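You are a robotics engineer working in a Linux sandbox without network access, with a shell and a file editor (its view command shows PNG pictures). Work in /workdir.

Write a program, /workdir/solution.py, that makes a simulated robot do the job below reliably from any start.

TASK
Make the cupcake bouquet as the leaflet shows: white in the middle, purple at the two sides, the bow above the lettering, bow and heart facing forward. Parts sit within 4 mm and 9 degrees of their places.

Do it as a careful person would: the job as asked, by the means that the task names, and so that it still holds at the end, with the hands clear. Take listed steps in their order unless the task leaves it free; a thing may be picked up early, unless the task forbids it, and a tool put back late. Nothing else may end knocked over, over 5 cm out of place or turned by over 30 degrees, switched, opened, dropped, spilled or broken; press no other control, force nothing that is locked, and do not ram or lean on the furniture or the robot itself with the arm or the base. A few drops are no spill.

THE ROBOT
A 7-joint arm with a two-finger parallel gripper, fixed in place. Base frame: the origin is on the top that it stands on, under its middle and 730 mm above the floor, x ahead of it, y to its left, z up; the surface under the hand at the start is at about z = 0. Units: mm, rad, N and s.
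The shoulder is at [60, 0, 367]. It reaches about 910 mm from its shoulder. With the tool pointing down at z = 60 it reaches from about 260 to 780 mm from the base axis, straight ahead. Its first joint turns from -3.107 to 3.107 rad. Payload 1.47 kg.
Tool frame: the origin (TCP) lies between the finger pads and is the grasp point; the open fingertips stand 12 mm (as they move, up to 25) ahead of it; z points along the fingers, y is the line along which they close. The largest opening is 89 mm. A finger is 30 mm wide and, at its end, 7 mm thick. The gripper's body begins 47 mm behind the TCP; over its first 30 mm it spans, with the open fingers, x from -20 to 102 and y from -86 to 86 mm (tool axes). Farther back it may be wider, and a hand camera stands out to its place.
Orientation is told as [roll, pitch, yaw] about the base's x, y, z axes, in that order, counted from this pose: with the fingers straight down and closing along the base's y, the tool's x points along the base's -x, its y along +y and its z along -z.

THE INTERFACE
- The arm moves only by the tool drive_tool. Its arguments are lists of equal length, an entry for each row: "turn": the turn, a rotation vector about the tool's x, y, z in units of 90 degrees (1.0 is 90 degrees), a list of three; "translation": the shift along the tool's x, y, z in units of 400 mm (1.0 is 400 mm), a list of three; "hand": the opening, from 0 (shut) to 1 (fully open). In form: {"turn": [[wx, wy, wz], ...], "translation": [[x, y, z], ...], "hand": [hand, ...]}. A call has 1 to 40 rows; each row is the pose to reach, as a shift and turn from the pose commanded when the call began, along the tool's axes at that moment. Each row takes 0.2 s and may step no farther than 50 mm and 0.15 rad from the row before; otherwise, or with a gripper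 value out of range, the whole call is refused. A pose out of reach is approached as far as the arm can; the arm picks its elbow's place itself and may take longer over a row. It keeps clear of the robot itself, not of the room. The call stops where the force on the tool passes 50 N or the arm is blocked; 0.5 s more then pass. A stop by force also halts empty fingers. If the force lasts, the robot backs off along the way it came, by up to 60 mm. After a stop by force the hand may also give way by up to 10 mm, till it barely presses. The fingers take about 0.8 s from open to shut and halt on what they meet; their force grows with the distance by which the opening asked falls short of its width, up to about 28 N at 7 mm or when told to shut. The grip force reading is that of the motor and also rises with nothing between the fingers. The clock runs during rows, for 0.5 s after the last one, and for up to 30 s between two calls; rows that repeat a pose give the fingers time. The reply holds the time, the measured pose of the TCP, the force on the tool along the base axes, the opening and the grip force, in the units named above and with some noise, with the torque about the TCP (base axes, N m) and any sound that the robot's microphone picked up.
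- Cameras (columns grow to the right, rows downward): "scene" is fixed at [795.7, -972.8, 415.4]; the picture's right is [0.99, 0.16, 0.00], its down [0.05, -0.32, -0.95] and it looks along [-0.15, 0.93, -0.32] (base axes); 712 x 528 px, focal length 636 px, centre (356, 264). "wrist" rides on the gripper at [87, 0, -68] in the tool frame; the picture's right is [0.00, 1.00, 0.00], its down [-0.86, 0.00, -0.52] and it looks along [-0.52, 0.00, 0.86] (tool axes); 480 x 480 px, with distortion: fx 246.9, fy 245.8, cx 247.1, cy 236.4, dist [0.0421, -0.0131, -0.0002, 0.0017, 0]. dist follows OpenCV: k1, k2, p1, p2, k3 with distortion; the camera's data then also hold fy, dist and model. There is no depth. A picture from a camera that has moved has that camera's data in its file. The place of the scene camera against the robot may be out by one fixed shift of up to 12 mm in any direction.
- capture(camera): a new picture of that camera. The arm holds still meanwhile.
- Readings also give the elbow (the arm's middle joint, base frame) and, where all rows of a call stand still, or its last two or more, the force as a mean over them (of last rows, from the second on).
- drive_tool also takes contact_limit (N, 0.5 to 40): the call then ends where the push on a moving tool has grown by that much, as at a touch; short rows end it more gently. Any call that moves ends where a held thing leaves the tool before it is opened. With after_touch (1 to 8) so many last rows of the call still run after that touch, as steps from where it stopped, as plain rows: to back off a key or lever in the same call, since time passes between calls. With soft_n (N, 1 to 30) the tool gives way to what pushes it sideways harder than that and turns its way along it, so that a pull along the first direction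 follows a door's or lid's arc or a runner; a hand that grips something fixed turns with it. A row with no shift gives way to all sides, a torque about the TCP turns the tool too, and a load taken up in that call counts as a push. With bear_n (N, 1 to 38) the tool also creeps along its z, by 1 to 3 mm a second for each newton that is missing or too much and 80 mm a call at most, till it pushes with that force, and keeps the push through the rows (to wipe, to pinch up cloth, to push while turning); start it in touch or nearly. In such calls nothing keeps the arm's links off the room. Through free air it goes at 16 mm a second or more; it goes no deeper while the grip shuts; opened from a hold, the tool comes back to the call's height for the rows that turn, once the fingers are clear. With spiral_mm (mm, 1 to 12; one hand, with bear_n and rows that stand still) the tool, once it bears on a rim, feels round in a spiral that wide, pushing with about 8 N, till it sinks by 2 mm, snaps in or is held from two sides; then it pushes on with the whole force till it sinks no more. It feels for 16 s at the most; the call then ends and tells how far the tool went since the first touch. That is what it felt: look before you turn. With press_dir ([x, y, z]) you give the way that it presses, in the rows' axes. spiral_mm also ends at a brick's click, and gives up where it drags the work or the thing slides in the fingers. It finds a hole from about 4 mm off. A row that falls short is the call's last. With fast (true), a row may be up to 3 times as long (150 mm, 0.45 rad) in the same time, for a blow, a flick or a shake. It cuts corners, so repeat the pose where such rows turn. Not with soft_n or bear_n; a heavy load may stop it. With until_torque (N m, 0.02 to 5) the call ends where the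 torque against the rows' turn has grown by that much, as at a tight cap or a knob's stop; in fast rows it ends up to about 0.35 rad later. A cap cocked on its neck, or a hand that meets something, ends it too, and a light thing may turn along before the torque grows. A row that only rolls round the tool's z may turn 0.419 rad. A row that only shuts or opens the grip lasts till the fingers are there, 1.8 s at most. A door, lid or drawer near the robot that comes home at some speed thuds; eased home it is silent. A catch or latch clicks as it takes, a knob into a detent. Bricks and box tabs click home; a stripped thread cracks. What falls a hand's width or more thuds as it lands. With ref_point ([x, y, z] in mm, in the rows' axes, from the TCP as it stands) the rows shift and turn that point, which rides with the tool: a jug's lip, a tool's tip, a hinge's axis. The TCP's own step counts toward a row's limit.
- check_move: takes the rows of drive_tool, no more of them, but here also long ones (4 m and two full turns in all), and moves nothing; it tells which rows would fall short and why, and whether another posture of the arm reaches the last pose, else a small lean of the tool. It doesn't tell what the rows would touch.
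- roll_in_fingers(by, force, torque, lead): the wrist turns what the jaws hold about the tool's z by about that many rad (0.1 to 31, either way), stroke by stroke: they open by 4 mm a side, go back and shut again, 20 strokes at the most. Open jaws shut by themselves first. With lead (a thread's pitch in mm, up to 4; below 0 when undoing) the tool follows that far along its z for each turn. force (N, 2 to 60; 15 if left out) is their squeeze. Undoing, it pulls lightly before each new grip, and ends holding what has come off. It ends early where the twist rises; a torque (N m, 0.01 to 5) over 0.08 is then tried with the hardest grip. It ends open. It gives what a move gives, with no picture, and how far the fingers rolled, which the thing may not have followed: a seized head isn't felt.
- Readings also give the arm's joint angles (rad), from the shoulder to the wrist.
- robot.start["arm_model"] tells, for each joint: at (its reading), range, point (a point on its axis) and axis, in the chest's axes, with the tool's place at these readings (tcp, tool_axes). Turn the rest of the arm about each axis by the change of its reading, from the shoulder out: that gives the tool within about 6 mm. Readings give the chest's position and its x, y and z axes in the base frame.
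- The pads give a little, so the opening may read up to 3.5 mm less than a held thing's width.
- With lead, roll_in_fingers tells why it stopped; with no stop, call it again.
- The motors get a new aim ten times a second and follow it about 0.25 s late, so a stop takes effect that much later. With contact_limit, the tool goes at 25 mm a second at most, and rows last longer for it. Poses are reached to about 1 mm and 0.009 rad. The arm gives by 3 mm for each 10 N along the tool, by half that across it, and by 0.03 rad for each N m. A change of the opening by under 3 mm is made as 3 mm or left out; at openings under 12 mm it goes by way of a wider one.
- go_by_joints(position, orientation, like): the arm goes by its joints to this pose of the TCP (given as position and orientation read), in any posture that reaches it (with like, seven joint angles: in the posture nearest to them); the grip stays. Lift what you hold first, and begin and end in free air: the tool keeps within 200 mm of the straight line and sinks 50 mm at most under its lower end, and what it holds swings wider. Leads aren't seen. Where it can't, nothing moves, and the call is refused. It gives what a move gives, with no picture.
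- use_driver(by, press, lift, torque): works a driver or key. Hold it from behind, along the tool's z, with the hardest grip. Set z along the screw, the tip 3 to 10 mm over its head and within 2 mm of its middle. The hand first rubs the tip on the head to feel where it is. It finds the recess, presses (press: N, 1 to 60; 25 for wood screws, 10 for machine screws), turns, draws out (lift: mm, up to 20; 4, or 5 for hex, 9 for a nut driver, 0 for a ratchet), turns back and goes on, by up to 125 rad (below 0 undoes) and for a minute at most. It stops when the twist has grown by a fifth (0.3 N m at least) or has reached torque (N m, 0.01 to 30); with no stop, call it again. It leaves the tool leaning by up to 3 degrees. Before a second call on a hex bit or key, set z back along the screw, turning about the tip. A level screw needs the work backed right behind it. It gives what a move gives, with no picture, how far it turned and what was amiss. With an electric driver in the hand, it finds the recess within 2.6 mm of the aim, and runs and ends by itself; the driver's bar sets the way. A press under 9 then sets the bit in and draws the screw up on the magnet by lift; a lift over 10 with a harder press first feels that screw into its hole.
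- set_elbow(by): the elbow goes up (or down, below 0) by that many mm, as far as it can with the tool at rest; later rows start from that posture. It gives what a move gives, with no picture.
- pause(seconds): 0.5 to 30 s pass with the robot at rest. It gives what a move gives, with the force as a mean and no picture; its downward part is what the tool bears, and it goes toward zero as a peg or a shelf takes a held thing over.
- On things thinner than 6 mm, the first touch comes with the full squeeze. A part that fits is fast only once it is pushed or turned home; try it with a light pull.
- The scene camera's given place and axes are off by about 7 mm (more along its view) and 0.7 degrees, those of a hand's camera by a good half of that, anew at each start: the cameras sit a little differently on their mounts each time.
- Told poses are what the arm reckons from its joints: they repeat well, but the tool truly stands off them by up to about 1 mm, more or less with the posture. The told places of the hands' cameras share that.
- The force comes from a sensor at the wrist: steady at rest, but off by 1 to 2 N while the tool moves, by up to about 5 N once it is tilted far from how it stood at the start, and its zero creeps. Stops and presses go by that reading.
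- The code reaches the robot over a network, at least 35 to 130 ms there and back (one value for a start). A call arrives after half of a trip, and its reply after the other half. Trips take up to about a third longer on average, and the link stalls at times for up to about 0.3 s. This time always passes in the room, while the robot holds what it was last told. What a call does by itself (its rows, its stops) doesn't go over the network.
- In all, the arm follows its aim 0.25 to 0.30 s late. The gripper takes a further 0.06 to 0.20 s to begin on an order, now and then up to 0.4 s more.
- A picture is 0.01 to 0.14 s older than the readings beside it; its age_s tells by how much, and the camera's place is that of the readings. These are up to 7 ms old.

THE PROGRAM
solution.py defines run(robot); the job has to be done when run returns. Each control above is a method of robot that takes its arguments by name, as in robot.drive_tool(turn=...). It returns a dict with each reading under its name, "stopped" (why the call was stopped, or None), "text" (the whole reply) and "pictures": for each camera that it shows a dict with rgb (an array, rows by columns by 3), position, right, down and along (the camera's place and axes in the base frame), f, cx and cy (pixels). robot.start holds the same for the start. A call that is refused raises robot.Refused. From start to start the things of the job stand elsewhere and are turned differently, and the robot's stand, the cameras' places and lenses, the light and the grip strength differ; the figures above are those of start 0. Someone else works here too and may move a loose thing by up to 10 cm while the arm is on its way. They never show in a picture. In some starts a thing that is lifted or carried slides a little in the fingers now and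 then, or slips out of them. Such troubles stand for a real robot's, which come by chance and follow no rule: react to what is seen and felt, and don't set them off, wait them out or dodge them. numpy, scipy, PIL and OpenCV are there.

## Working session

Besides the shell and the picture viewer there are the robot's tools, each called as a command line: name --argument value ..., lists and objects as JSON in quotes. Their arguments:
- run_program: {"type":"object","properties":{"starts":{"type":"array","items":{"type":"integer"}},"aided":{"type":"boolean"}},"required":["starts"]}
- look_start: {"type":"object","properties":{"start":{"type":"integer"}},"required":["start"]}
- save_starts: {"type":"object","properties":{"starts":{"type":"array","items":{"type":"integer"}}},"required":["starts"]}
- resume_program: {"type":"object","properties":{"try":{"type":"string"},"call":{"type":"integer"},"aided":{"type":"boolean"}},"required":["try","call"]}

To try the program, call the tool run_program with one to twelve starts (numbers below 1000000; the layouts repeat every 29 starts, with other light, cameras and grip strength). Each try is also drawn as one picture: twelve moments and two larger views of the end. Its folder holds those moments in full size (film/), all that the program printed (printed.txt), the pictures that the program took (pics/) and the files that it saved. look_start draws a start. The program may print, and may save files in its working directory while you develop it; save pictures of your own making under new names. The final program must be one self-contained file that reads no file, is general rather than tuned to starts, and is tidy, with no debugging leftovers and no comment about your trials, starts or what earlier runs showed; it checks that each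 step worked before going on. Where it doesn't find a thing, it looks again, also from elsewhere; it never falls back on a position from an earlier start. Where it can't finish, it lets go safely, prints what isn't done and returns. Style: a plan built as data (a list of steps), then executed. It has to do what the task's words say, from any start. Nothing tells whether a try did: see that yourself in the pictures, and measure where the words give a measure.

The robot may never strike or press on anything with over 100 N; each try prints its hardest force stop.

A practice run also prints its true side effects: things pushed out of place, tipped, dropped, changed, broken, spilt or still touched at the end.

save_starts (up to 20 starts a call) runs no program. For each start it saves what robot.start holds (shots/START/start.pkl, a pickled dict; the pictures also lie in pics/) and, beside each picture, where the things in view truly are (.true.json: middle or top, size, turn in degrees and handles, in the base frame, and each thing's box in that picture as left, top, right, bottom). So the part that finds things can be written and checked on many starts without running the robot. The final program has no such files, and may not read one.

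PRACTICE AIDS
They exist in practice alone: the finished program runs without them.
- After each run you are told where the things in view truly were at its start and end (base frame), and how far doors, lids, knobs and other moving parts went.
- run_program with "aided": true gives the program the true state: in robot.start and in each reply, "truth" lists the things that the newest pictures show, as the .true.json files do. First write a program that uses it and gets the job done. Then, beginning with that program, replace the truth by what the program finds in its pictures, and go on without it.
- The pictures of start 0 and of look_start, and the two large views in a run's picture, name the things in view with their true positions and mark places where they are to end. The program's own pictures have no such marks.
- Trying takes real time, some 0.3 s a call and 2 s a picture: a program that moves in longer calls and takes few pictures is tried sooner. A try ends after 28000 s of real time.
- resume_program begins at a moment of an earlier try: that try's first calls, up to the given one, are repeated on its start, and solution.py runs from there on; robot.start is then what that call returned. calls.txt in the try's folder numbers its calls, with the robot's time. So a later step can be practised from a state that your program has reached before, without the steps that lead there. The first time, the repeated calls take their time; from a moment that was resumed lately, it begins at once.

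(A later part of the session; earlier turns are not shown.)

```bash
cd /workdir && cat src/80_job.py
```

```text
# ---------------------------------------------------------------- doing the job

ATTEMPTS = 6


def camera_at(eye, sight, up):
    return pose(eye, axes_along(sight, np.cross(sight, up)))


def sweep(start, shift):
    """Camera poses that cover the table: along an inner ring and back along an outer one."""
    rings = [(480, 470, -26, np.linspace(-100, 80, 5)), (490, 550, 11, np.linspace(75, -105, 7))]
    cameras = []
    for radius, height, lean, azimuths in rings:
        for azimuth in azimuths[::-1] if start > 0 else azimuths:
            outward = about(2, (azimuth + shift) * DEG) @ X
            sight = outward * math.sin(lean * DEG) - Z * math.cos(lean * DEG)
            cameras.append(camera_at(SHOULDER * X + radius * outward + height * Z, sight, outward))
    return cameras


def upright(thing):
    return Thing(thing.kind, pose(thing.middle, axes_along(Z, thing.pose[:3, 0] + 1e-3 * X)) @ pose(-thing.kind.middle))


def refit(thing, views, others):
    """A loose part as close views show it, with its score. One that stands nearly upright is taken to stand quite so."""
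    fits = [best_fit([thing], views, others, LOOSE / 2, reach) for reach in (3, 6)]
    if angle_between(thing.axis, Z) < 25 * DEG:
        fits += [best_fit([upright(thing)], views, others, UPRIGHT, reach) for reach in (3, 6)]
    if max(score for _, score in fits) < SURE:
        fits.append(settle(thing.kind, thing.middle, views, others, lowest(thing) - 10 if on_pot(thing) else 0))
    seen, score = max(fits, key=lambda pair: pair[1])
    if angle_between(seen.axis, Z) < 6 * DEG:
        seen = fit(upright(seen), views, others, UPRIGHT, 3)
    return seen, score


class Held:
    """A part in the fingers: its pose in the tool's frame, and its shape as the pads squeeze it."""

    def __init__(self, kind, hold, at, opening):
        self.kind, self.hold, self.pose = kind, hold, at
        self.squeeze = inv(at) @ np.diag([1, 1 if kind in PICKS else opening / hold.width, 1, 1]) @ at

    def thing(self, tool, seated=False):
        parts = [part.moved(self.squeeze) for part in (as_seated(self.kind) if seated else self.kind).parts]
        return Thing(Kind(self.kind.name, parts, self.kind.middle[2]), tool @ self.pose)

    def seen_in(self, view, seated):
        """The part as a view shows it, and the score of that.

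        One view tells little along its line of sight, so the part is expected to slide downward or to swivel,
        and the farther, the plainer the view has to show it.
        """
        start = self.thing(view.tool, seated)
        downward = max(math.atan2(-view.tool[2, 0], -view.tool[2, 2]), -10 * DEG)
        frame = pose(start.middle, view.tool[:3, :3] @ about(1, downward))
        spread = np.array([0.5 if self.kind in PICKS else 0.08, 0.4, 1.2, 0.005, 0.04, 0.005])
        fits = [best_fit([start], [view], [], spread, 4, frame)]
        if fits[0][1] < SURE or apart(fits[0][0].pose, start.pose)[0] > 2:
            for drop, pitch in itertools.product((-5, 0, 5, 10), (-0.3, -0.12, 0, 0.12, 0.3)):
                slid = Thing(start.kind, frame @ pose(drop * Z, about(1, pitch)) @ inv(frame) @ start.pose)
                fits.append(best_fit([slid], [view], [], spread * (1, 1, 3, 1, 3, 1), 6, frame))
        doubts = [0.04 * (i > 0) + np.dot(apart(frame, thing.pose @ inv(start.pose) @ frame), (0.005, 0.4))
                  for i, (thing, _) in enumerate(fits)]
        return fits[np.argmax([score for _, score in fits] - np.array(doubts))]

    def balls(self):
        return np.array([np.r_[apply(self.pose, z * Z), radius] for z, radius in BULK[self.kind]])


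class Job:
    def __init__(self, robot):
        self.robot, self.arm, self.table = robot, Arm(robot), Table()
        self.mount = inv(self.arm.tool) @ camera_pose(robot.start['pictures']['wrist'])
        self.lens = self.held = self.lost = None
        self.failed = []  # tool poses at which something went wrong

    # looking

    def picture(self):
        return self.robot.capture(camera='wrist')['pictures']['wrist']

    def view(self, picture):
        view = View(picture, self.lens, self.arm.opening)
        return view.without([self.held.thing(view.tool)]) if self.held else view

    def look(self):
        return self.view(self.picture())

    def sweep_pictures(self, shift=0):
        start = bearing(self.arm.tool[:3, 3])
        self.stand_back()
        pictures = []
        for posture in postures(np.array(sweep(start, shift)) @ inv(self.mount), samples=181):
            with contextlib.suppress(NoWay):
                self.go(posture)
                pictures.append(self.picture())
        return pictures

    def views_of(self, point, distance, slant, count):
        """Views of a point from several sides, each from the handiest pose that is clear."""
        views = []
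        for side in around(count) + bearing(point) + math.pi:
            sights = [about(2, side + turned) @ about(1, math.pi - slant * share * DEG) @ Z
                      for turned in (0, -0.5, 0.5) for share in (1, 0.4, -0.4)]
            tools = np.array([camera_at(point - sight * (distance + back), sight, about(2, side + math.pi + roll) @ X)
                              for back in (0, 50, 120) for sight in sights for roll in around(12)]) @ inv(self.mount)
            q = postures(tools)
            tools, q = tools[np.isfinite(q[:, 0])], q[np.isfinite(q[:, 0])]
            eyes = (tools @ self.mount)[:, :3, 3]
            cost = awkwardness(q) + norm(eyes - point + sights[0] * distance, axis=1) / 40 + tools[:, :2, 0] @ sights[0][:2]
            cost[clearance(*robot_balls(q, self.hand()), self.table.things()) < 30] = np.inf
            if np.isfinite(cost).any():
                with contextlib.suppress(NoWay):
                    self.go(q[cost.argmin()])
                    views.append(self.look())
        return views

    def begin(self):
        """Finds everything on the table and calibrates the camera, on the fingers and then on the pot."""
        table = self.table
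        self.arm.slide(pose(Z * max(400 - self.arm.tool[2, 3], 0)) @ self.arm.tool, pace=40)
        pictures = [self.robot.start['pictures']['wrist']] + self.sweep_pictures()
        self.lens = lens_from_fingers(pictures, self.mount)
        views = [self.view(picture) for picture in pictures]
        table.update(views)
        self.find_missing(POT)
        views += self.inspect_pot()
        agreeing = [view for view in views if view.shows(table.pot.middle) and table.pot_stands_at(table.pot.pose, [view])]
        table.pot = fit(table.pot, agreeing, table.around_pot(), FLAT, 6, calibrate=True)
        table.refine(table.loose + [table.rack], views)

    def find_missing(self, kind, near=None):
        """Looks again, first around a place and then over the whole table, until none of a kind is missing."""
        held = self.held.kind if self.held else None
        if near is not None:
            self.table.update(self.views_of(np.r_[near[:2], 40], 380, 20, 3), held)
        for shift in (15, -12):
            if self.table.missing(held)[kind]:
                self.table.update([self.view(picture) for picture in self.sweep_pictures(shift)], held)

    def inspect_pot(self):
        """Places the pot from close views, and gives those views."""
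        table = self.table
        for _ in range(3):
            if not table.pot:
                break
            views = self.views_of(table.pot.middle + 25 * Z, 200 if table.done else 170, 24, 3)
            table.update_pot(views[-1:])
            views = [view for view in views if not table.gone(table.pot, [view], table.things(but=table.pot))]
            pot = fit(Thing(table.bouquet(), table.pot.pose), views, table.around_pot(), FLAT, 5)
            if len(views) > 1 and all(table.pot_stands_at(pot.pose, [view]) for view in views):
                table.pot.pose = pot.pose
                return views
            if not views:
                self.find_missing(POT, table.pot.middle)
        raise Trouble('the pot was not found')

    # moving

    def hand(self):
        """Balls that fill the hand and what it holds."""
        balls = hand_balls(self.arm.opening)
        return np.r_[balls, self.held.balls()] if self.held else balls

    def go(self, posture):
        for _ in range(4):
            if self.arm.travel(posture, self.hand(), self.table.things()):
                return
            if not self.held:
                break
            self.measure_held()
        raise Trouble('the arm was stopped on its way')

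    def go_to_work(self, hover, tool):
        """Goes to the posture from which a tool pose is reached, and shuns that pose if there is no way."""
        try:
            self.go(hover)
        except NoWay:
            self.failed.append(tool)
            raise

    def stand_back(self):
        self.go(postures([neutral(bearing(self.arm.tool[:3, 3]))])[0])

    def withdraw(self, direction, distance):
        """Goes straight away, carrying on after stops that a sliding part causes."""
        goal = pose(direction * distance) @ self.arm.tool
        for _ in range(3):
            if self.arm.slide(goal, pace=12) < 5 or not self.arm.stopped:
                return

    # taking a part

    def choose(self, things, targets):
        """The thing that is easiest to bring to one of the targets and the grips that would do, or None."""
        useful = list(useful_grips(things[0].kind, targets, self.table.things(but=things[0] if on_pot(things[0]) else None)))
        grips = {thing: grip for thing in things if (grip := self.grip_for(thing, useful))}
        return (min(grips, key=lambda thing: grips[thing].cost), useful) if grips else None

    def grip_for(self, thing, useful):
        return best_grip(thing, useful, self.mount[:3, 3], self.table.things(but=thing), self.failed)

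    def sight(self, thing, views):
        """Brings the pose of a loose part up to date from close views."""
        others = self.table.things(but=thing)
        seen, score = refit(thing, views, others)
        if score < LIKELY or self.table.gone(seen, views[-1:], others):
            self.table.forget(thing)
            raise Lost(thing.kind, thing.middle)
        thing.pose = seen.pose
        return score

    def approach(self, thing, useful):
        """Brings the open hand over a part, looks at it and its neighbours, and gives the grip and the views."""
        table, views = self.table, []
        if angle_between(thing.axis, Z) > 12 * DEG:
            views = self.views_of(thing.middle, 190, 30, 3)
            self.sight(thing, views)
        for _ in range(3):
            grip = self.grip_for(thing, useful)
            if not grip:
                break
            print('   grip', f'cost {grip.cost:.1f} w {grip.hold.width} open {grip.opening} lean {math.asin(-grip.tool[2, 0]) / DEG:.0f}', grip.posture, file=_LOG)
            self.arm.grip(grip.opening)
            self.go_to_work(grip.posture, thing.pose @ grip.tool)
            views.append(self.look())
            self.sight(thing, views)
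            nearby = [other for other in table.loose + [table.rack]
                      if other and other is not thing and norm(other.middle - thing.middle) < 130 + other.kind.radius]
            for other in nearby:
                if table.gone(other, views[-1:], table.things(but=other)):
                    table.forget(other)
                    raise Lost(other.kind, other.middle)
            if np.isfinite(taking_costs(thing, grip.tool[None], grip.opening, self.mount[:3, 3], table.things(but=thing))[0][0]):
                distance, angle = apart(self.arm.tool, thing.pose @ grip.tool @ pose(-HOVER * Z))
                if distance < 20 and angle < 12 * DEG:
                    return grip, views
        raise Trouble(f'the {thing.kind.name} cannot be gripped')

    def close_on(self, thing, grip, views):
        """Feels the way down around a part, centres on it by a last look and shuts the fingers."""
        arm = self.arm
        arm.slide(thing.pose @ grip.tool @ pose(-45 * Z))
        if arm.slide(thing.pose @ grip.tool, pace=5, contact_limit=5) > 2.5:
            self.failed.append(thing.pose @ grip.tool)
            raise Trouble(f'the hand did not get to the {thing.kind.name}')
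        self.sight(thing, views + [self.look()])
        distance, angle = apart(arm.tool, thing.pose @ grip.tool)
        if distance > 7 or angle > 10 * DEG:
            raise Trouble(f'the {thing.kind.name} has shifted')
        if distance > 1.2 or angle > 1.5 * DEG:
            arm.slide(thing.pose @ grip.tool, pace=3, contact_limit=5)
        for opening in grip.hold.squeeze:
            arm.grip(opening)
        arm.await_steady_grip()
        if abs(arm.opening - grip.hold.width + 1) > 4 and thing.kind not in CUPCAKES:
            self.failed.append(arm.tool)
            raise Trouble(f'the fingers missed the {thing.kind.name}')

    def take(self, thing, useful):
        arm = self.arm
        grip, views = self.approach(thing, useful)
        try:
            self.close_on(thing, grip, views)
        except Trouble:
            arm.grip(grip.opening)
            self.withdraw(-arm.tool[:3, 2], HOVER)
            raise
        self.table.forget(thing)
        off_centre = (inv(arm.tool) @ thing.pose @ grip.tool)[:3, 3] * (1, 0, 1)
        self.held = Held(thing.kind, grip.hold, pose(off_centre) @ inv(grip.tool), arm.opening)
        self.withdraw(way_out(thing), LIFT)
        self.measure_held()

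    def measure_held(self, seated=False):
        """Sees how the part sits in the fingers, and gives the view, in which it is then masked out."""
        view = View(self.picture(), self.lens, self.arm.opening)
        kind, start = self.held.kind, self.held.thing(view.tool)
        seen, score = self.held.seen_in(view, seated)
        shut = kind not in CUPCAKES and self.arm.opening < self.held.hold.width - 6
        if shut or score < FAINT:
            self.held = None
            raise Lost(kind, start.middle)
        print('   held', f'{score:.2f}', self.arm.opening, self.arm.grip_force, (seen.middle - start.middle) @ view.tool[:3, :3], untwist(seen.pose @ inv(start.pose))[3:] @ view.tool[:3, :3] / DEG, 'NOTE' if norm(seen.middle - start.middle) > 2.5 or score < 0.4 else '', file=_LOG)
        if norm(seen.middle - start.middle) > 1 or apart(seen.pose, start.pose)[0] > 1:
            self.held.pose = inv(view.tool) @ seen.pose
        return view.without([seen])

    def fetch(self, step):
        """Takes a part for a step. One that no grip can bring to its place is first set down in a handier way."""
        table, kind = self.table, step.kind
        for _ in range(3):
            if not any(thing.kind is kind for thing in table.loose):
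                self.find_missing(kind)
            things = [thing for thing in table.loose if thing.kind is kind]
            things = [thing for thing in things if on_pot(thing)] or things
            if not things:
                raise Trouble(f'no {kind.name} was found')
            if choice := self.choose(things, table.seated(step).pose[None]):
                return self.take(*choice)
            choices = (self.choose(things, lying_poses(kind, table.free_spot(), tilt)) for tilt in SET_DOWN[kind])
            if not (choice := next(filter(None, choices), None)):
                break
            self.take(*choice)
            self.put_down()
        raise Trouble(f'no {kind.name} can be gripped')

    # putting a part in its place

    def locate_seat(self, step, views):
        """Where a step's part has to go as these views see it, which cancels what the arm is off by just here."""
        table = self.table
        others = table.things(but=table.pot)
        pot = fit(table.pot, views, others, (1.5, 1.5, 0.5, 0.002, 0.002, 0.012), 5)
        target = pot.pose @ seat(step)
        print('   pot', round(evidence(Thing(table.bouquet(), pot.pose), views[-1:], table.around_pot()), 2), untwist(inv(table.pot.pose) @ pot.pose) / (1, 1, 1, DEG, DEG, DEG), file=_LOG)
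        if not table.pot_stands_at(pot.pose, views[-1:]) or apart(pot.pose, table.pot.pose)[0] > 3:
            raise Lost(POT, table.pot.middle)
        if step.kind in CUPCAKES:
            under = Step(1, CUP, step.socket)
            cup = fit(Thing(CUP, pot.pose @ seat(under)), views, table.things(but=under), (1, 1, 0.3, 0.01, 0.01, 0.01), 3)
            target = cup.pose @ inv(seat(under)) @ seat(step)
        return target

    def hover_over(self, targets):
        """Carries the held part over the handiest of the targets, and gives the pose that it is to take, or None."""
        grip = inv(self.held.pose)
        ends, (costs,), (hovers,) = placings(self.held.kind, grip[None], self.held.hold.width, targets, self.table.things())
        costs += 0.15 * norm(hovers - self.arm.joints, axis=1) + sum(8 * alike(ends @ grip, tool) for tool in self.failed)
        if not np.isfinite(costs).any():
            return None
        best = np.nanargmin(costs)
        self.go_to_work(hovers[best], ends[best] @ grip)
        return ends[best]

    def lower_into(self, target):
        """Lowers the held part into its place; a stem that lands on the socket's rim is let slide down the chamfer."""
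        arm, axis = self.arm, target[:3, 2]

        def height():
            return (arm.tool @ self.held.pose - target)[:3, 3] @ axis

        touch = dict(contact_limit=3) if self.held.kind in CUPCAKES else dict(contact_limit=8, soft_n=1.8)
        arm.slide(target @ inv(self.held.pose), pace=1.8, **touch)
        if self.held.kind not in CUPCAKES and height() > 12:
            self.measure_held()
            arm.bear(-axis, bear_n=5, soft_n=1.2)
            arm.slide(pose(-height() * axis) @ arm.tool, pace=1.8, **touch)
        self.measure_held(seated=True)
        foot = arm.tool @ self.held.pose
        return height() < 3.5 and apart(foot, target)[0] < 7 and angle_between(foot[:3, 2], axis) < 10 * DEG

    def insert(self, step):
        arm = self.arm
        planned = self.table.seated(step).pose
        end = self.hover_over(planned[None])
        if end is None:
            self.put_down()
            raise Trouble(f'the {step.kind.name} needs another grip')
        spin, depth = inv(planned) @ end, SEAT_DEPTH[step.kind]
        views = [self.measure_held()]
        target = self.locate_seat(step, views) @ spin
        top = arm.tool[:3, 3]
        try:
            for nudge in [np.zeros(3), *lathe((1 if step.kind in CUPCAKES else 2.5, 0), sides=4)]:
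                arm.slide(target @ pose((depth + 12) * Z) @ inv(self.held.pose), pace=5, contact_limit=3)
                target = self.locate_seat(step, views + [self.measure_held()]) @ spin
                arm.slide(target @ pose(nudge + (depth + 4) * Z) @ inv(self.held.pose), pace=4, contact_limit=3)
                if self.lower_into(target @ pose(nudge)):
                    self.release()
                    self.table.done.append(step)
                    return
                self.withdraw(target[:3, 2], depth + 4 - (arm.tool @ self.held.pose - target)[:3, 3] @ target[:3, 2])
            self.failed.append(target @ inv(self.held.pose))
            raise Trouble(f'the {step.kind.name} did not go in')
        finally:
            self.withdraw(target[:3, 2], (top - arm.tool[:3, 3]) @ target[:3, 2])

    def put_down(self):
        """Sets the held part down on a free spot of the table."""
        kind = self.held.kind
        for tilt in SET_DOWN[kind]:
            end = self.hover_over(lying_poses(kind, self.table.free_spot(), tilt))
            if end is not None:
                self.measure_held()
                self.arm.slide(end @ inv(self.held.pose), pace=3, contact_limit=3)
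                self.table.loose.append(Thing(kind, self.arm.tool @ self.held.pose))
                self.release()
                return self.withdraw(Z, HOVER)
        raise Trouble(f'the {kind.name} cannot be set down')

    def release(self):
        self.arm.grip(self.held.hold.width + RELEASE)
        self.held = None

    # checking

    def sits_right(self, step, views):
        wanted = self.table.seated(step)
        seen, score = best_fit([wanted], views, self.table.things(but=step), LOOSE / 4, 5)
        print('   seat', step.kind.name, step.socket, len(views), f'score {score:.2f} tilt {angle_between(seen.axis, wanted.axis) / DEG:.1f} {apart(seen.pose, wanted.pose)[1] / DEG:.1f}', apply(inv(wanted.pose), seen.middle) - seen.kind.middle, '' if score > LIKELY and in_place(seen, wanted) else 'NOTE', file=_LOG)
        return score > LIKELY and in_place(seen, wanted)

    def check_seat(self, step, views):
        """Makes sure that a step's part sits in its place; if further views deny it, the part is sought anew."""
        if not self.sits_right(step, views) and not self.sits_right(step, self.inspect_pot()):
            self.table.done.remove(step)
            raise Lost(step.kind, self.table.seated(step).middle)

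    def review(self):
        views = self.inspect_pot()
        for step in [step for step in self.table.done if step.kind is not CUP]:
            self.check_seat(step, views)

    # working through the plan

    def recover(self):
        """Seeks what was last found to be gone."""
        lost, self.lost = self.lost, None
        if lost and lost.kind is POT:
            self.inspect_pot()
        elif lost:
            self.find_missing(lost.kind, lost.place)

    def attempt(self, step):
        if self.held and self.held.kind is not step.kind:
            self.put_down()
        if not self.held:
            self.fetch(step)
        self.insert(step)
        self.check_seat(step, [self.look()])

    def next_step(self, plan, failures):
        """Stage follows stage; a step that fails waits until the others of its stage have had their turn."""
        def urgency(step):
            return step.stage, bool(self.held) and self.held.kind is not step.kind, failures[step] // 2

        return min((step for step in plan if step not in self.table.done), key=urgency, default=None)

    def execute(self, plan):
        failures = Counter()
        while True:
            step = None
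            try:
                self.recover()
                step = self.next_step(plan, failures)
                if not step:
                    return self.review()
                self.attempt(step)
            except Trouble as trouble:
                self.lost = trouble if isinstance(trouble, Lost) else None
                failures[step] += 1
                if failures[step] == ATTEMPTS:
                    raise

    def finish(self):
        """Leaves the hand empty and clear of everything."""
        with contextlib.suppress(Trouble):
            if self.held:
                self.put_down()
        with contextlib.suppress(Trouble):
            self.stand_back()


def run(robot):
    job = Job(robot)
    try:
        job.begin()
        job.execute(PLAN)
    except (Trouble, robot.Refused) as trouble:
        left = [f'{step.kind.name} ({step.socket})' for step in PLAN if step not in job.table.done]
        print(f'Stopped because {trouble}. Not done: {", ".join(left) or "the last check"}.')
    job.finish()
```

```bash
cd /workdir && cat dev/wrap.py dev/env.py dev/h4.py dev/s3.py dev/mkx.py dev/show.sh; ls runs | tail -20
```

```text
# ======== dev wrapper
import pickle as _pk, time as _time, sys as _sys, traceback as _tb
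_LOG=open('dev.txt','w',buffering=1)
np.set_printoptions(precision=2,suppress=True,linewidth=170)
class Rec:
    def __init__(s,r):
        s._r=r; s.Refused=r.Refused; s.start=r.start; s.log=[('start',{},s._strip(r.start))]; s.pics=1
    def _strip(s,d):
        return {k:({c:{a:b for a,b in p.items() if a!='rgb'} for c,p in v.items()} if k=='pictures' else v) for k,v in d.items()}
    def __getattr__(s,n):
        def f(**k):
            tag='/'.join(x.name for x in _tb.extract_stack()[:-1] if x.filename==_tb.extract_stack()[-1].filename and x.name not in('run','_run','g','picture','look','drive','<module>'))
            try: d=getattr(s._r,n)(**k)
            except s.Refused as e:
                s.log.append((n,k,str(e))); print(len(s.log)-1,'REFUSED',tag,str(e)[:200],np.round(k.get('position',0)),np.round(k.get('like',0),2),file=_LOG); raise
            e=s._strip(d); e['tag']=tag
            J=_JOB[0] if _JOB else None
            if n=='capture' and J:
                s.pics+=1; T=J.table
                e['world']=dict(error=J.lens.error.copy() if J.lens else None,cast=J.lens.cast if J.lens else None,things=[(t.kind.name,t.pose.copy()) for t in [T.pot,T.rack,T.leaflet]+T.loose if t],done=[PLAN.index(x) for x in T.done],held=(J.held.kind.name,J.held.pose.copy()) if J.held else None)
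            s.log.append((n,k,e))
            if d.get('stopped') or d.get('sound'): print(len(s.log)-1,'STOP',tag,d.get('stopped'),d.get('sound'),d.get('force'),file=_LOG)
            return d
        return f
_JOB=[]; _REC=[]
def _fmt(x):
    if isinstance(x,Thing): return f'<{x.kind.name} {x.middle.round(1)} t{angle_between(x.axis,Z)/DEG:.1f}>'
    if isinstance(x,Step): return f'{x.kind.name}@{x.socket}'
    if isinstance(x,Kind): return x.name
    if isinstance(x,(float,np.floating)): return f'{x:.2f}'
    if isinstance(x,(list,tuple)): return '['+' '.join(_fmt(y) for y in x[:8])+']'
    if isinstance(x,np.ndarray): return str(x) if x.size<8 else 'T'+str(x[:3,3].round(1)) if x.shape==(4,4) else 'A'
    if isinstance(x,View): return 'V'
    return str(x)[:60]
def _trace(cls,name):
    f=getattr(cls,name,None)
    if f is None: return
    def g(s,*a,**k):
        t0=_time.process_time()
        try: r=f(s,*a,**k)
        except Exception as e:
            print(f'c{len(_REC[0].log)-1} p{_REC[0].pics-1}',name,_fmt(a),'RAISED',repr(e),file=_LOG); raise
        print(f'c{len(_REC[0].log)-1} p{_REC[0].pics-1}',name,_fmt(a),'->',_fmt(r),f'({_time.process_time()-t0:.1f}s)',file=_LOG)
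        if name=='update': print('    ',_fmt([s.pot,s.rack,s.leaflet]),' '.join(_fmt(t) for t in s.loose),'MISSING' if s.missing(*a[1:]) else '',[k.name for k in s.missing(*a[1:])],file=_LOG)
        return r
    setattr(cls,name,g)
for _n in 'begin attempt approach sight take measure_held insert check_seat put_down find_missing inspect_pot locate_seat review'.split(): _trace(Job,_n)
_trace(Table,'update')
_i0=Job.__init__
def _i(s,r): _i0(s,r); _JOB.append(s)
Job.__init__=_i
_run=run
def run(robot):
    r=Rec(robot); _REC.append(r); t0=_time.time()
    try: _run(r)
    except Exception: _tb.print_exc(file=_LOG); raise
    finally:
        _pk.dump(r.log,open('log.pkl','wb')); print('real',round(_time.time()-t0),'cpu',round(_time.process_time()),'calls',len(r.log),'pics',r.pics,file=_LOG)
import sys,glob,time,os; sys.path.insert(0,'/workdir/dev')
os.environ['OMP_NUM_THREADS']=os.environ['OPENBLAS_NUM_THREADS']='1'
from load import *
for _f in sorted(glob.glob('/workdir/src/*.py')): exec(compile(open(_f).read(),_f,'exec'))
cv2.setNumThreads(1)
def tool_of(d): return pose(d['position'],Rotation.from_euler('xyz',d['orientation']).as_matrix()@DOWN_AXES)
def views_of(run,cal=True):
    L=load(run); d=L[0][2]; mount=inv(tool_of(d))@camera_pose(d['pictures']['wrist']); op=89; V=[]
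    if cal is False: lens=lens_from_fingers([p for t,p in shots(L)[:6]],mount)
    else:
        lens=Lens(d['pictures']['wrist'],mount); lens.error=pickle.load(open('/workdir/v/cal.pkl','rb'))[run][0] if cal is True else cal
    for n,k,d in L:
        if not isinstance(d,dict): continue
        op=d.get('opening',op)
        if 'wrist' in d.get('pictures',{}):
            v=View(d['pictures']['wrist'],lens,op); v.tag=d.get('tag',''); v.truth=d.get('truth',[]); v.pic=d['pictures']['wrist']; v.op=op; V.append(v)
    return lens,V
def draw(v,things,c=None,half=100,k=3,others=[],reach=2,edges=True,gain=1.3):
    u=v.project(np.asarray(c if c is not None else things[0].middle,float)) if half<240 else np.array([240,240.])
    M=np.array([[k,0,-(u[0]-half)*k],[0,k,-(u[1]-half)*k]],float)
    im=cv2.warpAffine(v.pic['rgb']/v.lens.cast*gain+(v.free==0)[...,None]*np.array([0,0,50]),M,(int(2*half*k),)*2,flags=cv2.INTER_CUBIC); im=np.clip(im,0,255).astype(np.uint8)
    def dots(P,col,s):
        for x,y in P@M[:,:2].T+M[:,2]:
            if 0<=x<im.shape[1]-1 and 0<=y<im.shape[0]-1: im[int(y):int(y)+s,int(x):int(x)+s]=col
    for t in things:
        e=find_edges(v,t,[o for o in list(things)+list(others) if o is not t],reach)
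        if edges: dots(e.pixels[e.found],(255,255,0),2)
        dots(v.project(apply(t.pose,e.points)),(255,0,0) if t.kind.name not in('heart','bow','pink cupcake') else (0,0,255),2)
    return im
def true_things(V,name): 
    out={}
    for v in V:
        for t in v.truth:
            if name in t['name']: out[tuple(np.round(np.array(t['centre'][:2])/1).tolist())]=t
    res=[]
    for t in out.values():
        if all(norm(np.subtract(t['centre'],r['centre']))>8 for r in res): res.append(t)
    return res
RUNS=sorted(glob.glob('/workdir/runs/00[78]*'))
_LOG=open(os.devnull,'w')
KINDS={k.name:k for k in (POT,RACK,LEAFLET,CUP,HEART,BOW)+CUPCAKES}
def table_of(w):
    T=Table()
    for n,p in w['things']:
        th=Thing(KINDS[n],p.copy())
        if n in('pot','rack','leaflet'): setattr(T,n,th)
        else: T.loose.append(th)
    T.done=[PLAN[i] for i in w['done']]; return T
def job_views(run):
    L=load(run); d=L[0][2]; mount=inv(tool_of(d))@camera_pose(d['pictures']['wrist']); op=89; V={}
    lens=Lens(d['pictures']['wrist'],mount)
    for i,(n,k,d) in enumerate(L):
        if not isinstance(d,dict): continue
        op=d.get('opening',op)
        if 'wrist' in d.get('pictures',{}):
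            w=d.get('world')
            if w and w['error'] is not None: lens.error=w['error']
            V[i]=(d,op)
    def get(i):
        d,op=V[i]; v=View(d['pictures']['wrist'],lens,op); v.tag=d.get('tag',''); v.truth=d.get('truth',[]); v.pic=d['pictures']['wrist']; v.op=op; v.world=d.get('world'); return v
    get.all={i:d.get('tag','') for i,(d,op) in V.items()}; get.L=L; get.lens=lens
    return get
from env import *
G=job_views(sys.argv[1]); ims=[]; ids=eval(sys.argv[2])
for i in ids:
    v=G(i); T=table_of(v.world); th=[t for t in T.things() if t is not STAND and t.kind is not LEAFLET and unit(t.middle-v.eye)@v.camera[:3,2]>.6]
    if v.world['held']: th.append(Thing(KINDS[v.world['held'][0]],v.tool@v.world['held'][1]))
    ims.append(draw(v,th,c=apply(v.tool,(0,0,40)),half=int(sys.argv[3]) if len(sys.argv)>3 else 120,k=float(sys.argv[4]) if len(sys.argv)>4 else 2,edges=False,gain=1.1))
sheet(ims,3,'v/s.png',1,[f'{i} {G.all[i][-25:]}' for i in ids])
from env import *
# every insertion stroke: estimated and true place of the part in its seat frame before and after
CZ={'stem cup':18.5,'heart':68,'bow':46.5}
for run in sorted(glob.glob('runs/'+sys.argv[1]+'*')):
    L=pickle.load(open(run+'/log.pkl','rb')); print(run); W=None
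    for i,(n,k,d) in enumerate(L):
        if not isinstance(d,dict): continue
        W=d.get('world',W)
        if 'insert' in d.get('tag','') and 'contact_limit' in k and 'put_down' not in d['tag'] and 'swing' not in d['tag'] and sys.argv[2] in W['held'][0] and (len(sys.argv)<4 or i in eval(sys.argv[3])):
            T=table_of(W); name,hp=W['held']; c=Z*CZ.get(name,24); est=apply(tool_of(d)@hp,c)
            s=min([s for s in PLAN if s.kind.name==name],key=lambda s:norm(apply(T.seated(s).pose,c)-est)); P=T.pot.pose@seat(s)
            R=tool_of(d)[:3,:3]; F=pose(P[:3,3],axes_along(P[:3,2],R[:,0]))
            line=f"{i} {s.socket:11}"
            for j in (i-1,i):
                e=tool_of(L[j][2])@hp
                tr=[t for t in L[j][2].get('truth',[]) if ('cake' in t['name'])==('cake' in name) and norm(apply(e,c)-t['centre'])<15]
                line+=f" | est {(apply(inv(F)@e,c)-c).round(1)} t{angle_between(e[:3,2],Z)/DEG:.0f}"+(f" true {(apply(inv(F),tr[0]['centre'])-c).round(1)} t{tr[0]['tilt']}" if tr else '')
            print(line,'STOP' if d['stopped'] else '',(np.array(d['force'])@F[:3,:3]).round(0))
from env import *
L=pickle.load(open('runs/017_start11/log.pkl','rb'))
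G=[(tool_of(L[i][2]).tolist(),L[i][2]['joint angles']) for i in (222,246,267,288,309,332,360)]
body=open(sys.argv[1]).read()
open('solution.py','w').write(''.join(open(f).read() for f in sorted(glob.glob('src/*.py')))+f'''
np.set_printoptions(precision=1,suppress=True,linewidth=170)
GR={G}
def run(robot):
    global out,arm,last,st,R
    R=robot
    out=open('dev.txt','w',buffering=1); arm=Arm(robot); last={{}}; n0=arm.note
    def note(r): last.update(r); n0(r)
    arm.note=note; arm.asked=64
    def st(): return f"{{last['opening']}}/{{last['grip_force']}}{{'!' if last['stopped'] else ''}}"
    for k,(T,q) in enumerate(GR):
        T=np.array(T); q=np.array(q)
        if k:
            for e in legs(arm.joints,postures([T@pose(-90*Z)],near=q)[0]): arm.swing(e)
            arm.slide(T,pace=10)
        test(k,T)
        arm.grip(64); arm.slide(T@pose(-90*Z)); arm.slide(pose(Z*110)@arm.tool)
'''+body)
#!/bin/sh
# anomalies of runs
for d in runs/$1*; do echo "== $d $(tail -1 $d/dev.txt)"; grep -E "RAISED|STOP|REFUSED|MISSING|Error|NOTE|find_missing.*\] \[|put_down" $d/dev.txt | grep -v "attempt.*RAISED" | sed -e 's/the force on the tool changed by as much as was asked; the commanded pose now lies on the row.s line, as far along as the tool got/TOUCH/' -e 's/execute.attempt.//' -e 's/^ *\[<pot.*MISSING/   MISSING/' | cut -c1-${2:-200} | head -${3:-25}; cat $d/printed.txt | head -5; done
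015_start20
016_start20
017_start11
017_start20
018_start11
019_start11
020_start11
021_start11
022_start11
023_start11
024_start11
025_start11
026_start11
027_start11
028_start11
028_start20
029_start0
029_start13
029_start2
029_start4
```

```bash
cd /workdir && grep -n -i -A60 "heart" runs/029_start2/dev.txt | sed -n 1,10p >/dev/null; tail -90 runs/029_start2/dev.txt | cut -c1-220
```

```text
395 STOP execute/attempt/insert/lower_into/slide stopped in row 7: the force on the tool changed by as much as was asked; the commanded pose now lies on the row's line, as far along as the tool got None [-0.9, -0.7, 1.3]
   held 0.67 12.1 25.0 [-0.44  0.03  0.87] [-0.    1.97  0.  ] 
c396 p122 measure_held [] -> V (0.3s)
398 STOP execute/attempt/insert/lower_into/slide stopped in row 7: the force on the tool changed by as much as was asked; the commanded pose now lies on the row's line, as far along as the tool got None [-1.0, -0.5, 1.4]
   held 0.74 12.1 25.1 [0.32 0.09 0.13] [ 0.   -0.31  0.01] 
c399 p123 measure_held [] -> V (0.0s)
   held 0.50 12.1 25.3 [0.06 0.1  0.83] [-0.    0.44  0.02] 
c402 p124 measure_held [] -> V (0.3s)
   pot 0.44 [ 0.3  -0.15  0.04 -0.    0.    0.01]
c402 p124 locate_seat [heart@back [V V]] -> T[ 378.8 -164.4   74.6] (0.1s)
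   held 0.51 12.1 25.0 [0.08 0.   0.3 ] [-0.01  0.27  0.  ] 
c405 p125 measure_held [] -> V (0.3s)
c407 p125 insert [heart@back] -> None (1.3s)
   seat heart back 1 score 0.00 tilt 0.0 0.0 [0. 0. 0.] NOTE
c414 p129 inspect_pot [] -> [V V V] (0.6s)
   seat heart back 3 score 0.01 tilt 2.8 2.9 [-0.07  0.31 -0.  ] NOTE
c414 p129 check_seat [heart@back [V]] RAISED Lost('the heart is not where it was')
c414 p129 attempt [heart@back] RAISED Lost('the heart is not where it was')
   on pot NOTE heart 0.08872802476523141 [-11.47  96.82 208.41] [-0.04  0.1   0.99]
c420 p132 update [[V V V] None] -> None (4.1s)
     [<pot [ 381.6 -231.3   79.9] t0.1> <rack [ 704.  -299.8    7.7] t0.0> <leaflet [ 203.  -634.5  130. ] t0.0>] <bow [ 770.  -343.    86.4] t0.7> MISSING ['heart']
   on pot NOTE heart 0.1079488880515028 [-12.59  37.43  93.74] [ 0.99  0.   -0.16]
c445 p144 update [[V V V V V V V V] None] -> None (4.8s)
     [<pot [ 381.6 -231.3   79.9] t0.1> <rack [ 704.  -299.8    7.7] t0.0> <leaflet [ 201.1 -633.   130. ] t0.0>] <bow [ 770.  -343.    86.4] t0.7> MISSING ['heart']
   on pot NOTE heart 0.07198408497176581 [-15.94  35.81  94.3 ] [ 0.69 -0.72 -0.05]
c470 p156 update [[V V V V V V V V] None] -> None (5.1s)
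     [<pot [ 381.6 -231.3   79.9] t0.1> <rack [ 704.  -299.8    7.7] t0.0> <leaflet [ 199.3 -633.7  130. ] t0.0>] <bow [ 770.  -343.    86.4] t0.7> MISSING ['heart']
c470 p156 find_missing [heart [ 377.84 -164.45  194.68]] -> None (14.8s)
   on pot NOTE heart 0.11236053311818459 [-14.    38.07  91.82] [ 0.99 -0.   -0.14]
c495 p168 update [[V V V V V V V V] None] -> None (5.1s)
     [<pot [ 381.6 -231.3   79.9] t0.1> <rack [ 704.  -299.8    7.7] t0.0> <leaflet [ 199.8 -631.9  130. ] t0.0>] <bow [ 770.  -343.    86.4] t0.7> MISSING ['heart']
   on pot NOTE heart 0.06595948313637569 [-16.69  34.33  89.61] [ 1.    0.04 -0.03]
c520 p180 update [[V V V V V V V V] None] -> None (5.7s)
     [<pot [ 381.6 -231.3   79.9] t0.1> <rack [ 704.  -299.8    7.7] t0.0> <leaflet [ 200.8 -632.   130. ] t0.0>] <bow [ 770.  -343.    86.4] t0.7> MISSING ['heart']
c520 p180 find_missing [heart] -> None (11.5s)
c520 p180 attempt [heart@back] RAISED Trouble('no heart was found')
   grip cost 2.6 w 14 open 30 lean -30 [-0.52  0.89  0.05  1.4   0.43  0.38 -0.76]
c524 p181 sight [<bow [ 769.5 -341.9   88. ] t0.0> [V]] -> 0.75 (0.1s)
c524 p181 approach [<bow [ 769.5 -341.9   88. ] t0.0> [[[14 0 79 [12 6] [17 0]] A A] [[55 1.57 78 [10 4] [58 47]] A A]]] -> [[2.62 [14 0 79 [12 6] [17 0]] T[ 6.5  0.  90.2] 30 [-0.52  0.89  0.05  1.4   0.43  0.38 -0.76]]
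c527 p182 sight [<bow [ 769.7 -342.    86.3] t0.0> [V V]] -> 0.68 (0.2s)
   held 0.53 14.0 24.9 [-0.21  0.03  1.91] [-0.05  1.11  0.1 ] 
c534 p183 measure_held [] -> V (0.4s)
c534 p183 take [<bow [ 769.7 -342.    86.3] t0.0> [[[14 0 79 [12 6] [17 0]] A A] [[55 1.57 78 [10 4] [58 47]] A A]]] -> None (0.8s)
   held 0.67 14.0 25.4 [ 0.1  -0.13 -0.56] [-0.01 -0.1  -0.01] 
c536 p184 measure_held [] -> V (0.0s)
   pot 0.4 [ 0.  0.  0. -0. -0. -0.]
c536 p184 locate_seat [bow@front [V]] -> T[ 385.5 -300.    74.3] (0.1s)
   held 0.67 14.0 24.5 [ 0.17 -0.07 -0.66] [-0.04  0.14  0.06] 
c538 p185 measure_held [] -> V (0.0s)
   pot 0.36 [0.28 0.45 0.11 0.01 0.   0.02]
c538 p185 locate_seat [bow@front [V V]] -> T[ 385.7 -299.6   74.4] (0.1s)
   held 0.65 14.0 24.7 [ 0.19 -0.16 -0.47] [-0.02 -4.52 -0.  ] 
c541 p186 measure_held [] -> V (0.4s)
c543 p186 insert [bow@front] -> None (0.7s)
   seat bow front 1 score 0.70 tilt 4.4 4.4 [-0.1  -2.36  0.77] 
c544 p187 check_seat [bow@front [V]] -> None (0.1s)
c544 p187 attempt [bow@front] -> None (1.6s)
   on pot NOTE heart 0.11400956483403313 [-15.06  38.53  88.53] [ 0.98 -0.02 -0.17]
c569 p199 update [[V V V V V V V V] None] -> None (4.7s)
     [<pot [ 381.6 -231.3   79.9] t0.1> <rack [ 704.  -299.8    7.7] t0.0> <leaflet [ 200.5 -632.2  130. ] t0.0>]  MISSING ['heart']
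   on pot NOTE heart 0.09998162846552147 [-11.75  38.38  89.17] [0.97 0.22 0.08]
c594 p211 update [[V V V V V V V V] None] -> None (5.7s)
     [<pot [ 381.6 -231.3   79.9] t0.1> <rack [ 704.  -299.8    7.7] t0.0> <leaflet [ 200.8 -632.2  130. ] t0.0>]  MISSING ['heart']
c594 p211 find_missing [heart] -> None (11.0s)
c594 p211 attempt [heart@back] RAISED Trouble('no heart was found')
   on pot NOTE heart 0.11140266415015436 [-17.03  38.81  86.85] [ 0.99 -0.03 -0.14]
c619 p223 update [[V V V V V V V V] None] -> None (4.8s)
     [<pot [ 381.6 -231.3   79.9] t0.1> <rack [ 704.  -299.8    7.7] t0.0> <leaflet [ 200.5 -632.7  130. ] t0.0>]  MISSING ['heart']
   on pot NOTE heart 0.042925815887386434 [-13.9   36.4   91.45] [ 0.7  -0.71 -0.1 ]
c644 p235 update [[V V V V V V V V] None] -> None (5.6s)
     [<pot [ 381.6 -231.3   79.9] t0.1> <rack [ 704.  -299.8    7.7] t0.0> <leaflet [ 200.5 -632.8  130. ] t0.0>]  MISSING ['heart']
c644 p235 find_missing [heart] -> None (11.1s)
c644 p235 attempt [heart@back] RAISED Trouble('no heart was found')
   on pot NOTE heart 0.11902928245906647 [-14.22  36.85  93.89] [ 0.99 -0.03 -0.15]
c669 p247 update [[V V V V V V V V] None] -> None (4.8s)
     [<pot [ 381.6 -231.3   79.9] t0.1> <rack [ 704.  -299.8    7.7] t0.0> <leaflet [ 200.9 -632.1  130. ] t0.0>]  MISSING ['heart']
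   on pot NOTE heart 0.041853144226783295 [-13.01  37.76  94.03] [ 0.72 -0.69 -0.08]
c694 p259 update [[V V V V V V V V] None] -> None (5.7s)
     [<pot [ 381.6 -231.3   79.9] t0.1> <rack [ 704.  -299.8    7.7] t0.0> <leaflet [ 200.8 -632.7  130. ] t0.0>]  MISSING ['heart']
c694 p259 find_missing [heart] -> None (11.1s)
c694 p259 attempt [heart@back] RAISED Trouble('no heart was found')
   on pot NOTE heart 0.10681819517063629 [-15.88  39.74  88.74] [ 0.99 -0.02 -0.15]
c719 p271 update [[V V V V V V V V] None] -> None (5.4s)
     [<pot [ 381.6 -231.3   79.9] t0.1> <rack [ 704.  -299.8    7.7] t0.0> <leaflet [ 199.  -631.8  130. ] t0.0>]  MISSING ['heart']
   on pot NOTE heart 0.1607487625560167 [-20.77  36.69  85.25] [0.97 0.22 0.06]
c744 p283 update [[V V V V V V V V] None] -> None (6.4s)
     [<pot [ 381.6 -231.3   79.9] t0.1> <rack [ 704.  -299.8    7.7] t0.0> <leaflet [ 201.1 -632.3  130. ] t0.0>]  MISSING ['heart']
c744 p283 find_missing [heart] -> None (12.4s)
c744 p283 attempt [heart@back] RAISED Trouble('no heart was found')
real 1882 cpu 131 calls 746 pics 284
```

```bash
cd /workdir && grep -n "c37[0-9] \|c38[0-9] \|c39[0-9] " -B2 runs/029_start2/dev.txt | cut -c1-230 | tail -45; cd /workdir && python dev/h4.py runs/029_start2 "[i for i in G.all if 376<=i<=406]" 2>&1 | tail -3
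```

```text
290-c368 p113 locate_seat [white cupcake@middle [V]] -> T[ 381.5 -230.7  120.7] (0.1s)
291-   held 0.49 44.5 1.2 [-0.06 -0.03 -0.27] [ 0.1  -0.88 -0.01] 
292:c370 p114 measure_held [] -> V (0.3s)
293-   pot 0.43 [-0.03  0.19  0.33  0.01  0.01 -0.14]
294:c370 p114 locate_seat [white cupcake@middle [V V]] -> T[ 381.5 -230.7  120.7] (0.1s)
295-   held 0.54 44.5 1.6 [-0.05  0.08 -0.24] [ 0.07 -0.45 -0.01] 
296:c373 p115 measure_held [] -> V (0.3s)
297:c375 p115 insert [white cupcake@middle] -> None (0.9s)
298-   seat white cupcake middle 1 score 0.67 tilt 0.8 1.2 [-1.62 -1.84  2.13] 
299:c376 p116 check_seat [white cupcake@middle [V]] -> None (0.0s)
300:c376 p116 attempt [white cupcake@middle] -> None (1.8s)
301-   grip cost 5.4 w 12 open 28 lean -45 [-0.65  1.04  0.3   1.22  0.39  0.22 -0.83]
302:c379 p117 sight [<heart [ 844.5 -351.1  124.8] t0.0> [V]] -> 0.92 (0.1s)
303:c379 p117 approach [<heart [ 844.5 -351.1  124.8] t0.0> [[[12 0 117 [13 6] [15 0]] A A] [[50 1.57 122 [10 4] [53 42]] A A]]] -> [[5.42 [12 0 117 [13 6] [15 0]] T[ -8.4   0.  125.4] 28 [-0.65  1.04  0.3   1.22  0.39  0.22 -0.83
304:c382 p118 sight [<heart [ 844.4 -350.7  124.9] t0.0> [V V]] -> 0.90 (0.1s)
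305-   held 0.82 12.1 25.0 [-0.95 -0.03  4.27] [-0.01 17.94 -0.  ] NOTE
306:c388 p119 measure_held [] -> V (0.3s)
307:c388 p119 take [<heart [ 844.4 -350.7  124.9] t0.0> [[[12 0 117 [13 6] [15 0]] A A] [[50 1.57 122 [10 4] [53 42]] A A]]] -> None (0.6s)
308-   held 0.71 12.1 24.6 [-0.11  0.09  0.67] [0.02 0.51 0.01] 
309:c391 p120 measure_held [] -> V (0.0s)
310-   pot 0.52 [-0.02 -0.11  0.03 -0.    0.    0.01]
311:c391 p120 locate_seat [heart@back [V]] -> T[ 378.5 -164.4   74.5] (0.1s)
312-392 STOP execute/attempt/insert/slide stopped in row 4: the force on the tool changed by as much as was asked; the commanded pose now lies on the row's line, as far along as the tool got None [-1.1, -0.9, -0.4]
313-   held 0.68 12.1 24.7 [ 0.15  0.01 -0.32] [ 0.01 -0.38  0.  ] 
314:c393 p121 measure_held [] -> V (0.0s)
315-   pot 0.52 [ 0.1  -0.2   0.01 -0.   -0.    0.  ]
316:c393 p121 locate_seat [heart@back [V V]] -> T[ 378.6 -164.5   74.5] (0.1s)
--
318-395 STOP execute/attempt/insert/lower_into/slide stopped in row 7: the force on the tool changed by as much as was asked; the commanded pose now lies on the row's line, as far along as the tool got None [-0.9, -0.7, 1.3]
319-   held 0.67 12.1 25.0 [-0.44  0.03  0.87] [-0.    1.97  0.  ] 
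320:c396 p122 measure_held [] -> V (0.3s)
321-398 STOP execute/attempt/insert/lower_into/slide stopped in row 7: the force on the tool changed by as much as was asked; the commanded pose now lies on the row's line, as far along as the tool got None [-1.0, -0.5, 1.4]
322-   held 0.74 12.1 25.1 [0.32 0.09 0.13] [ 0.   -0.31  0.01] 
323:c399 p123 measure_held [] -> V (0.0s)
```

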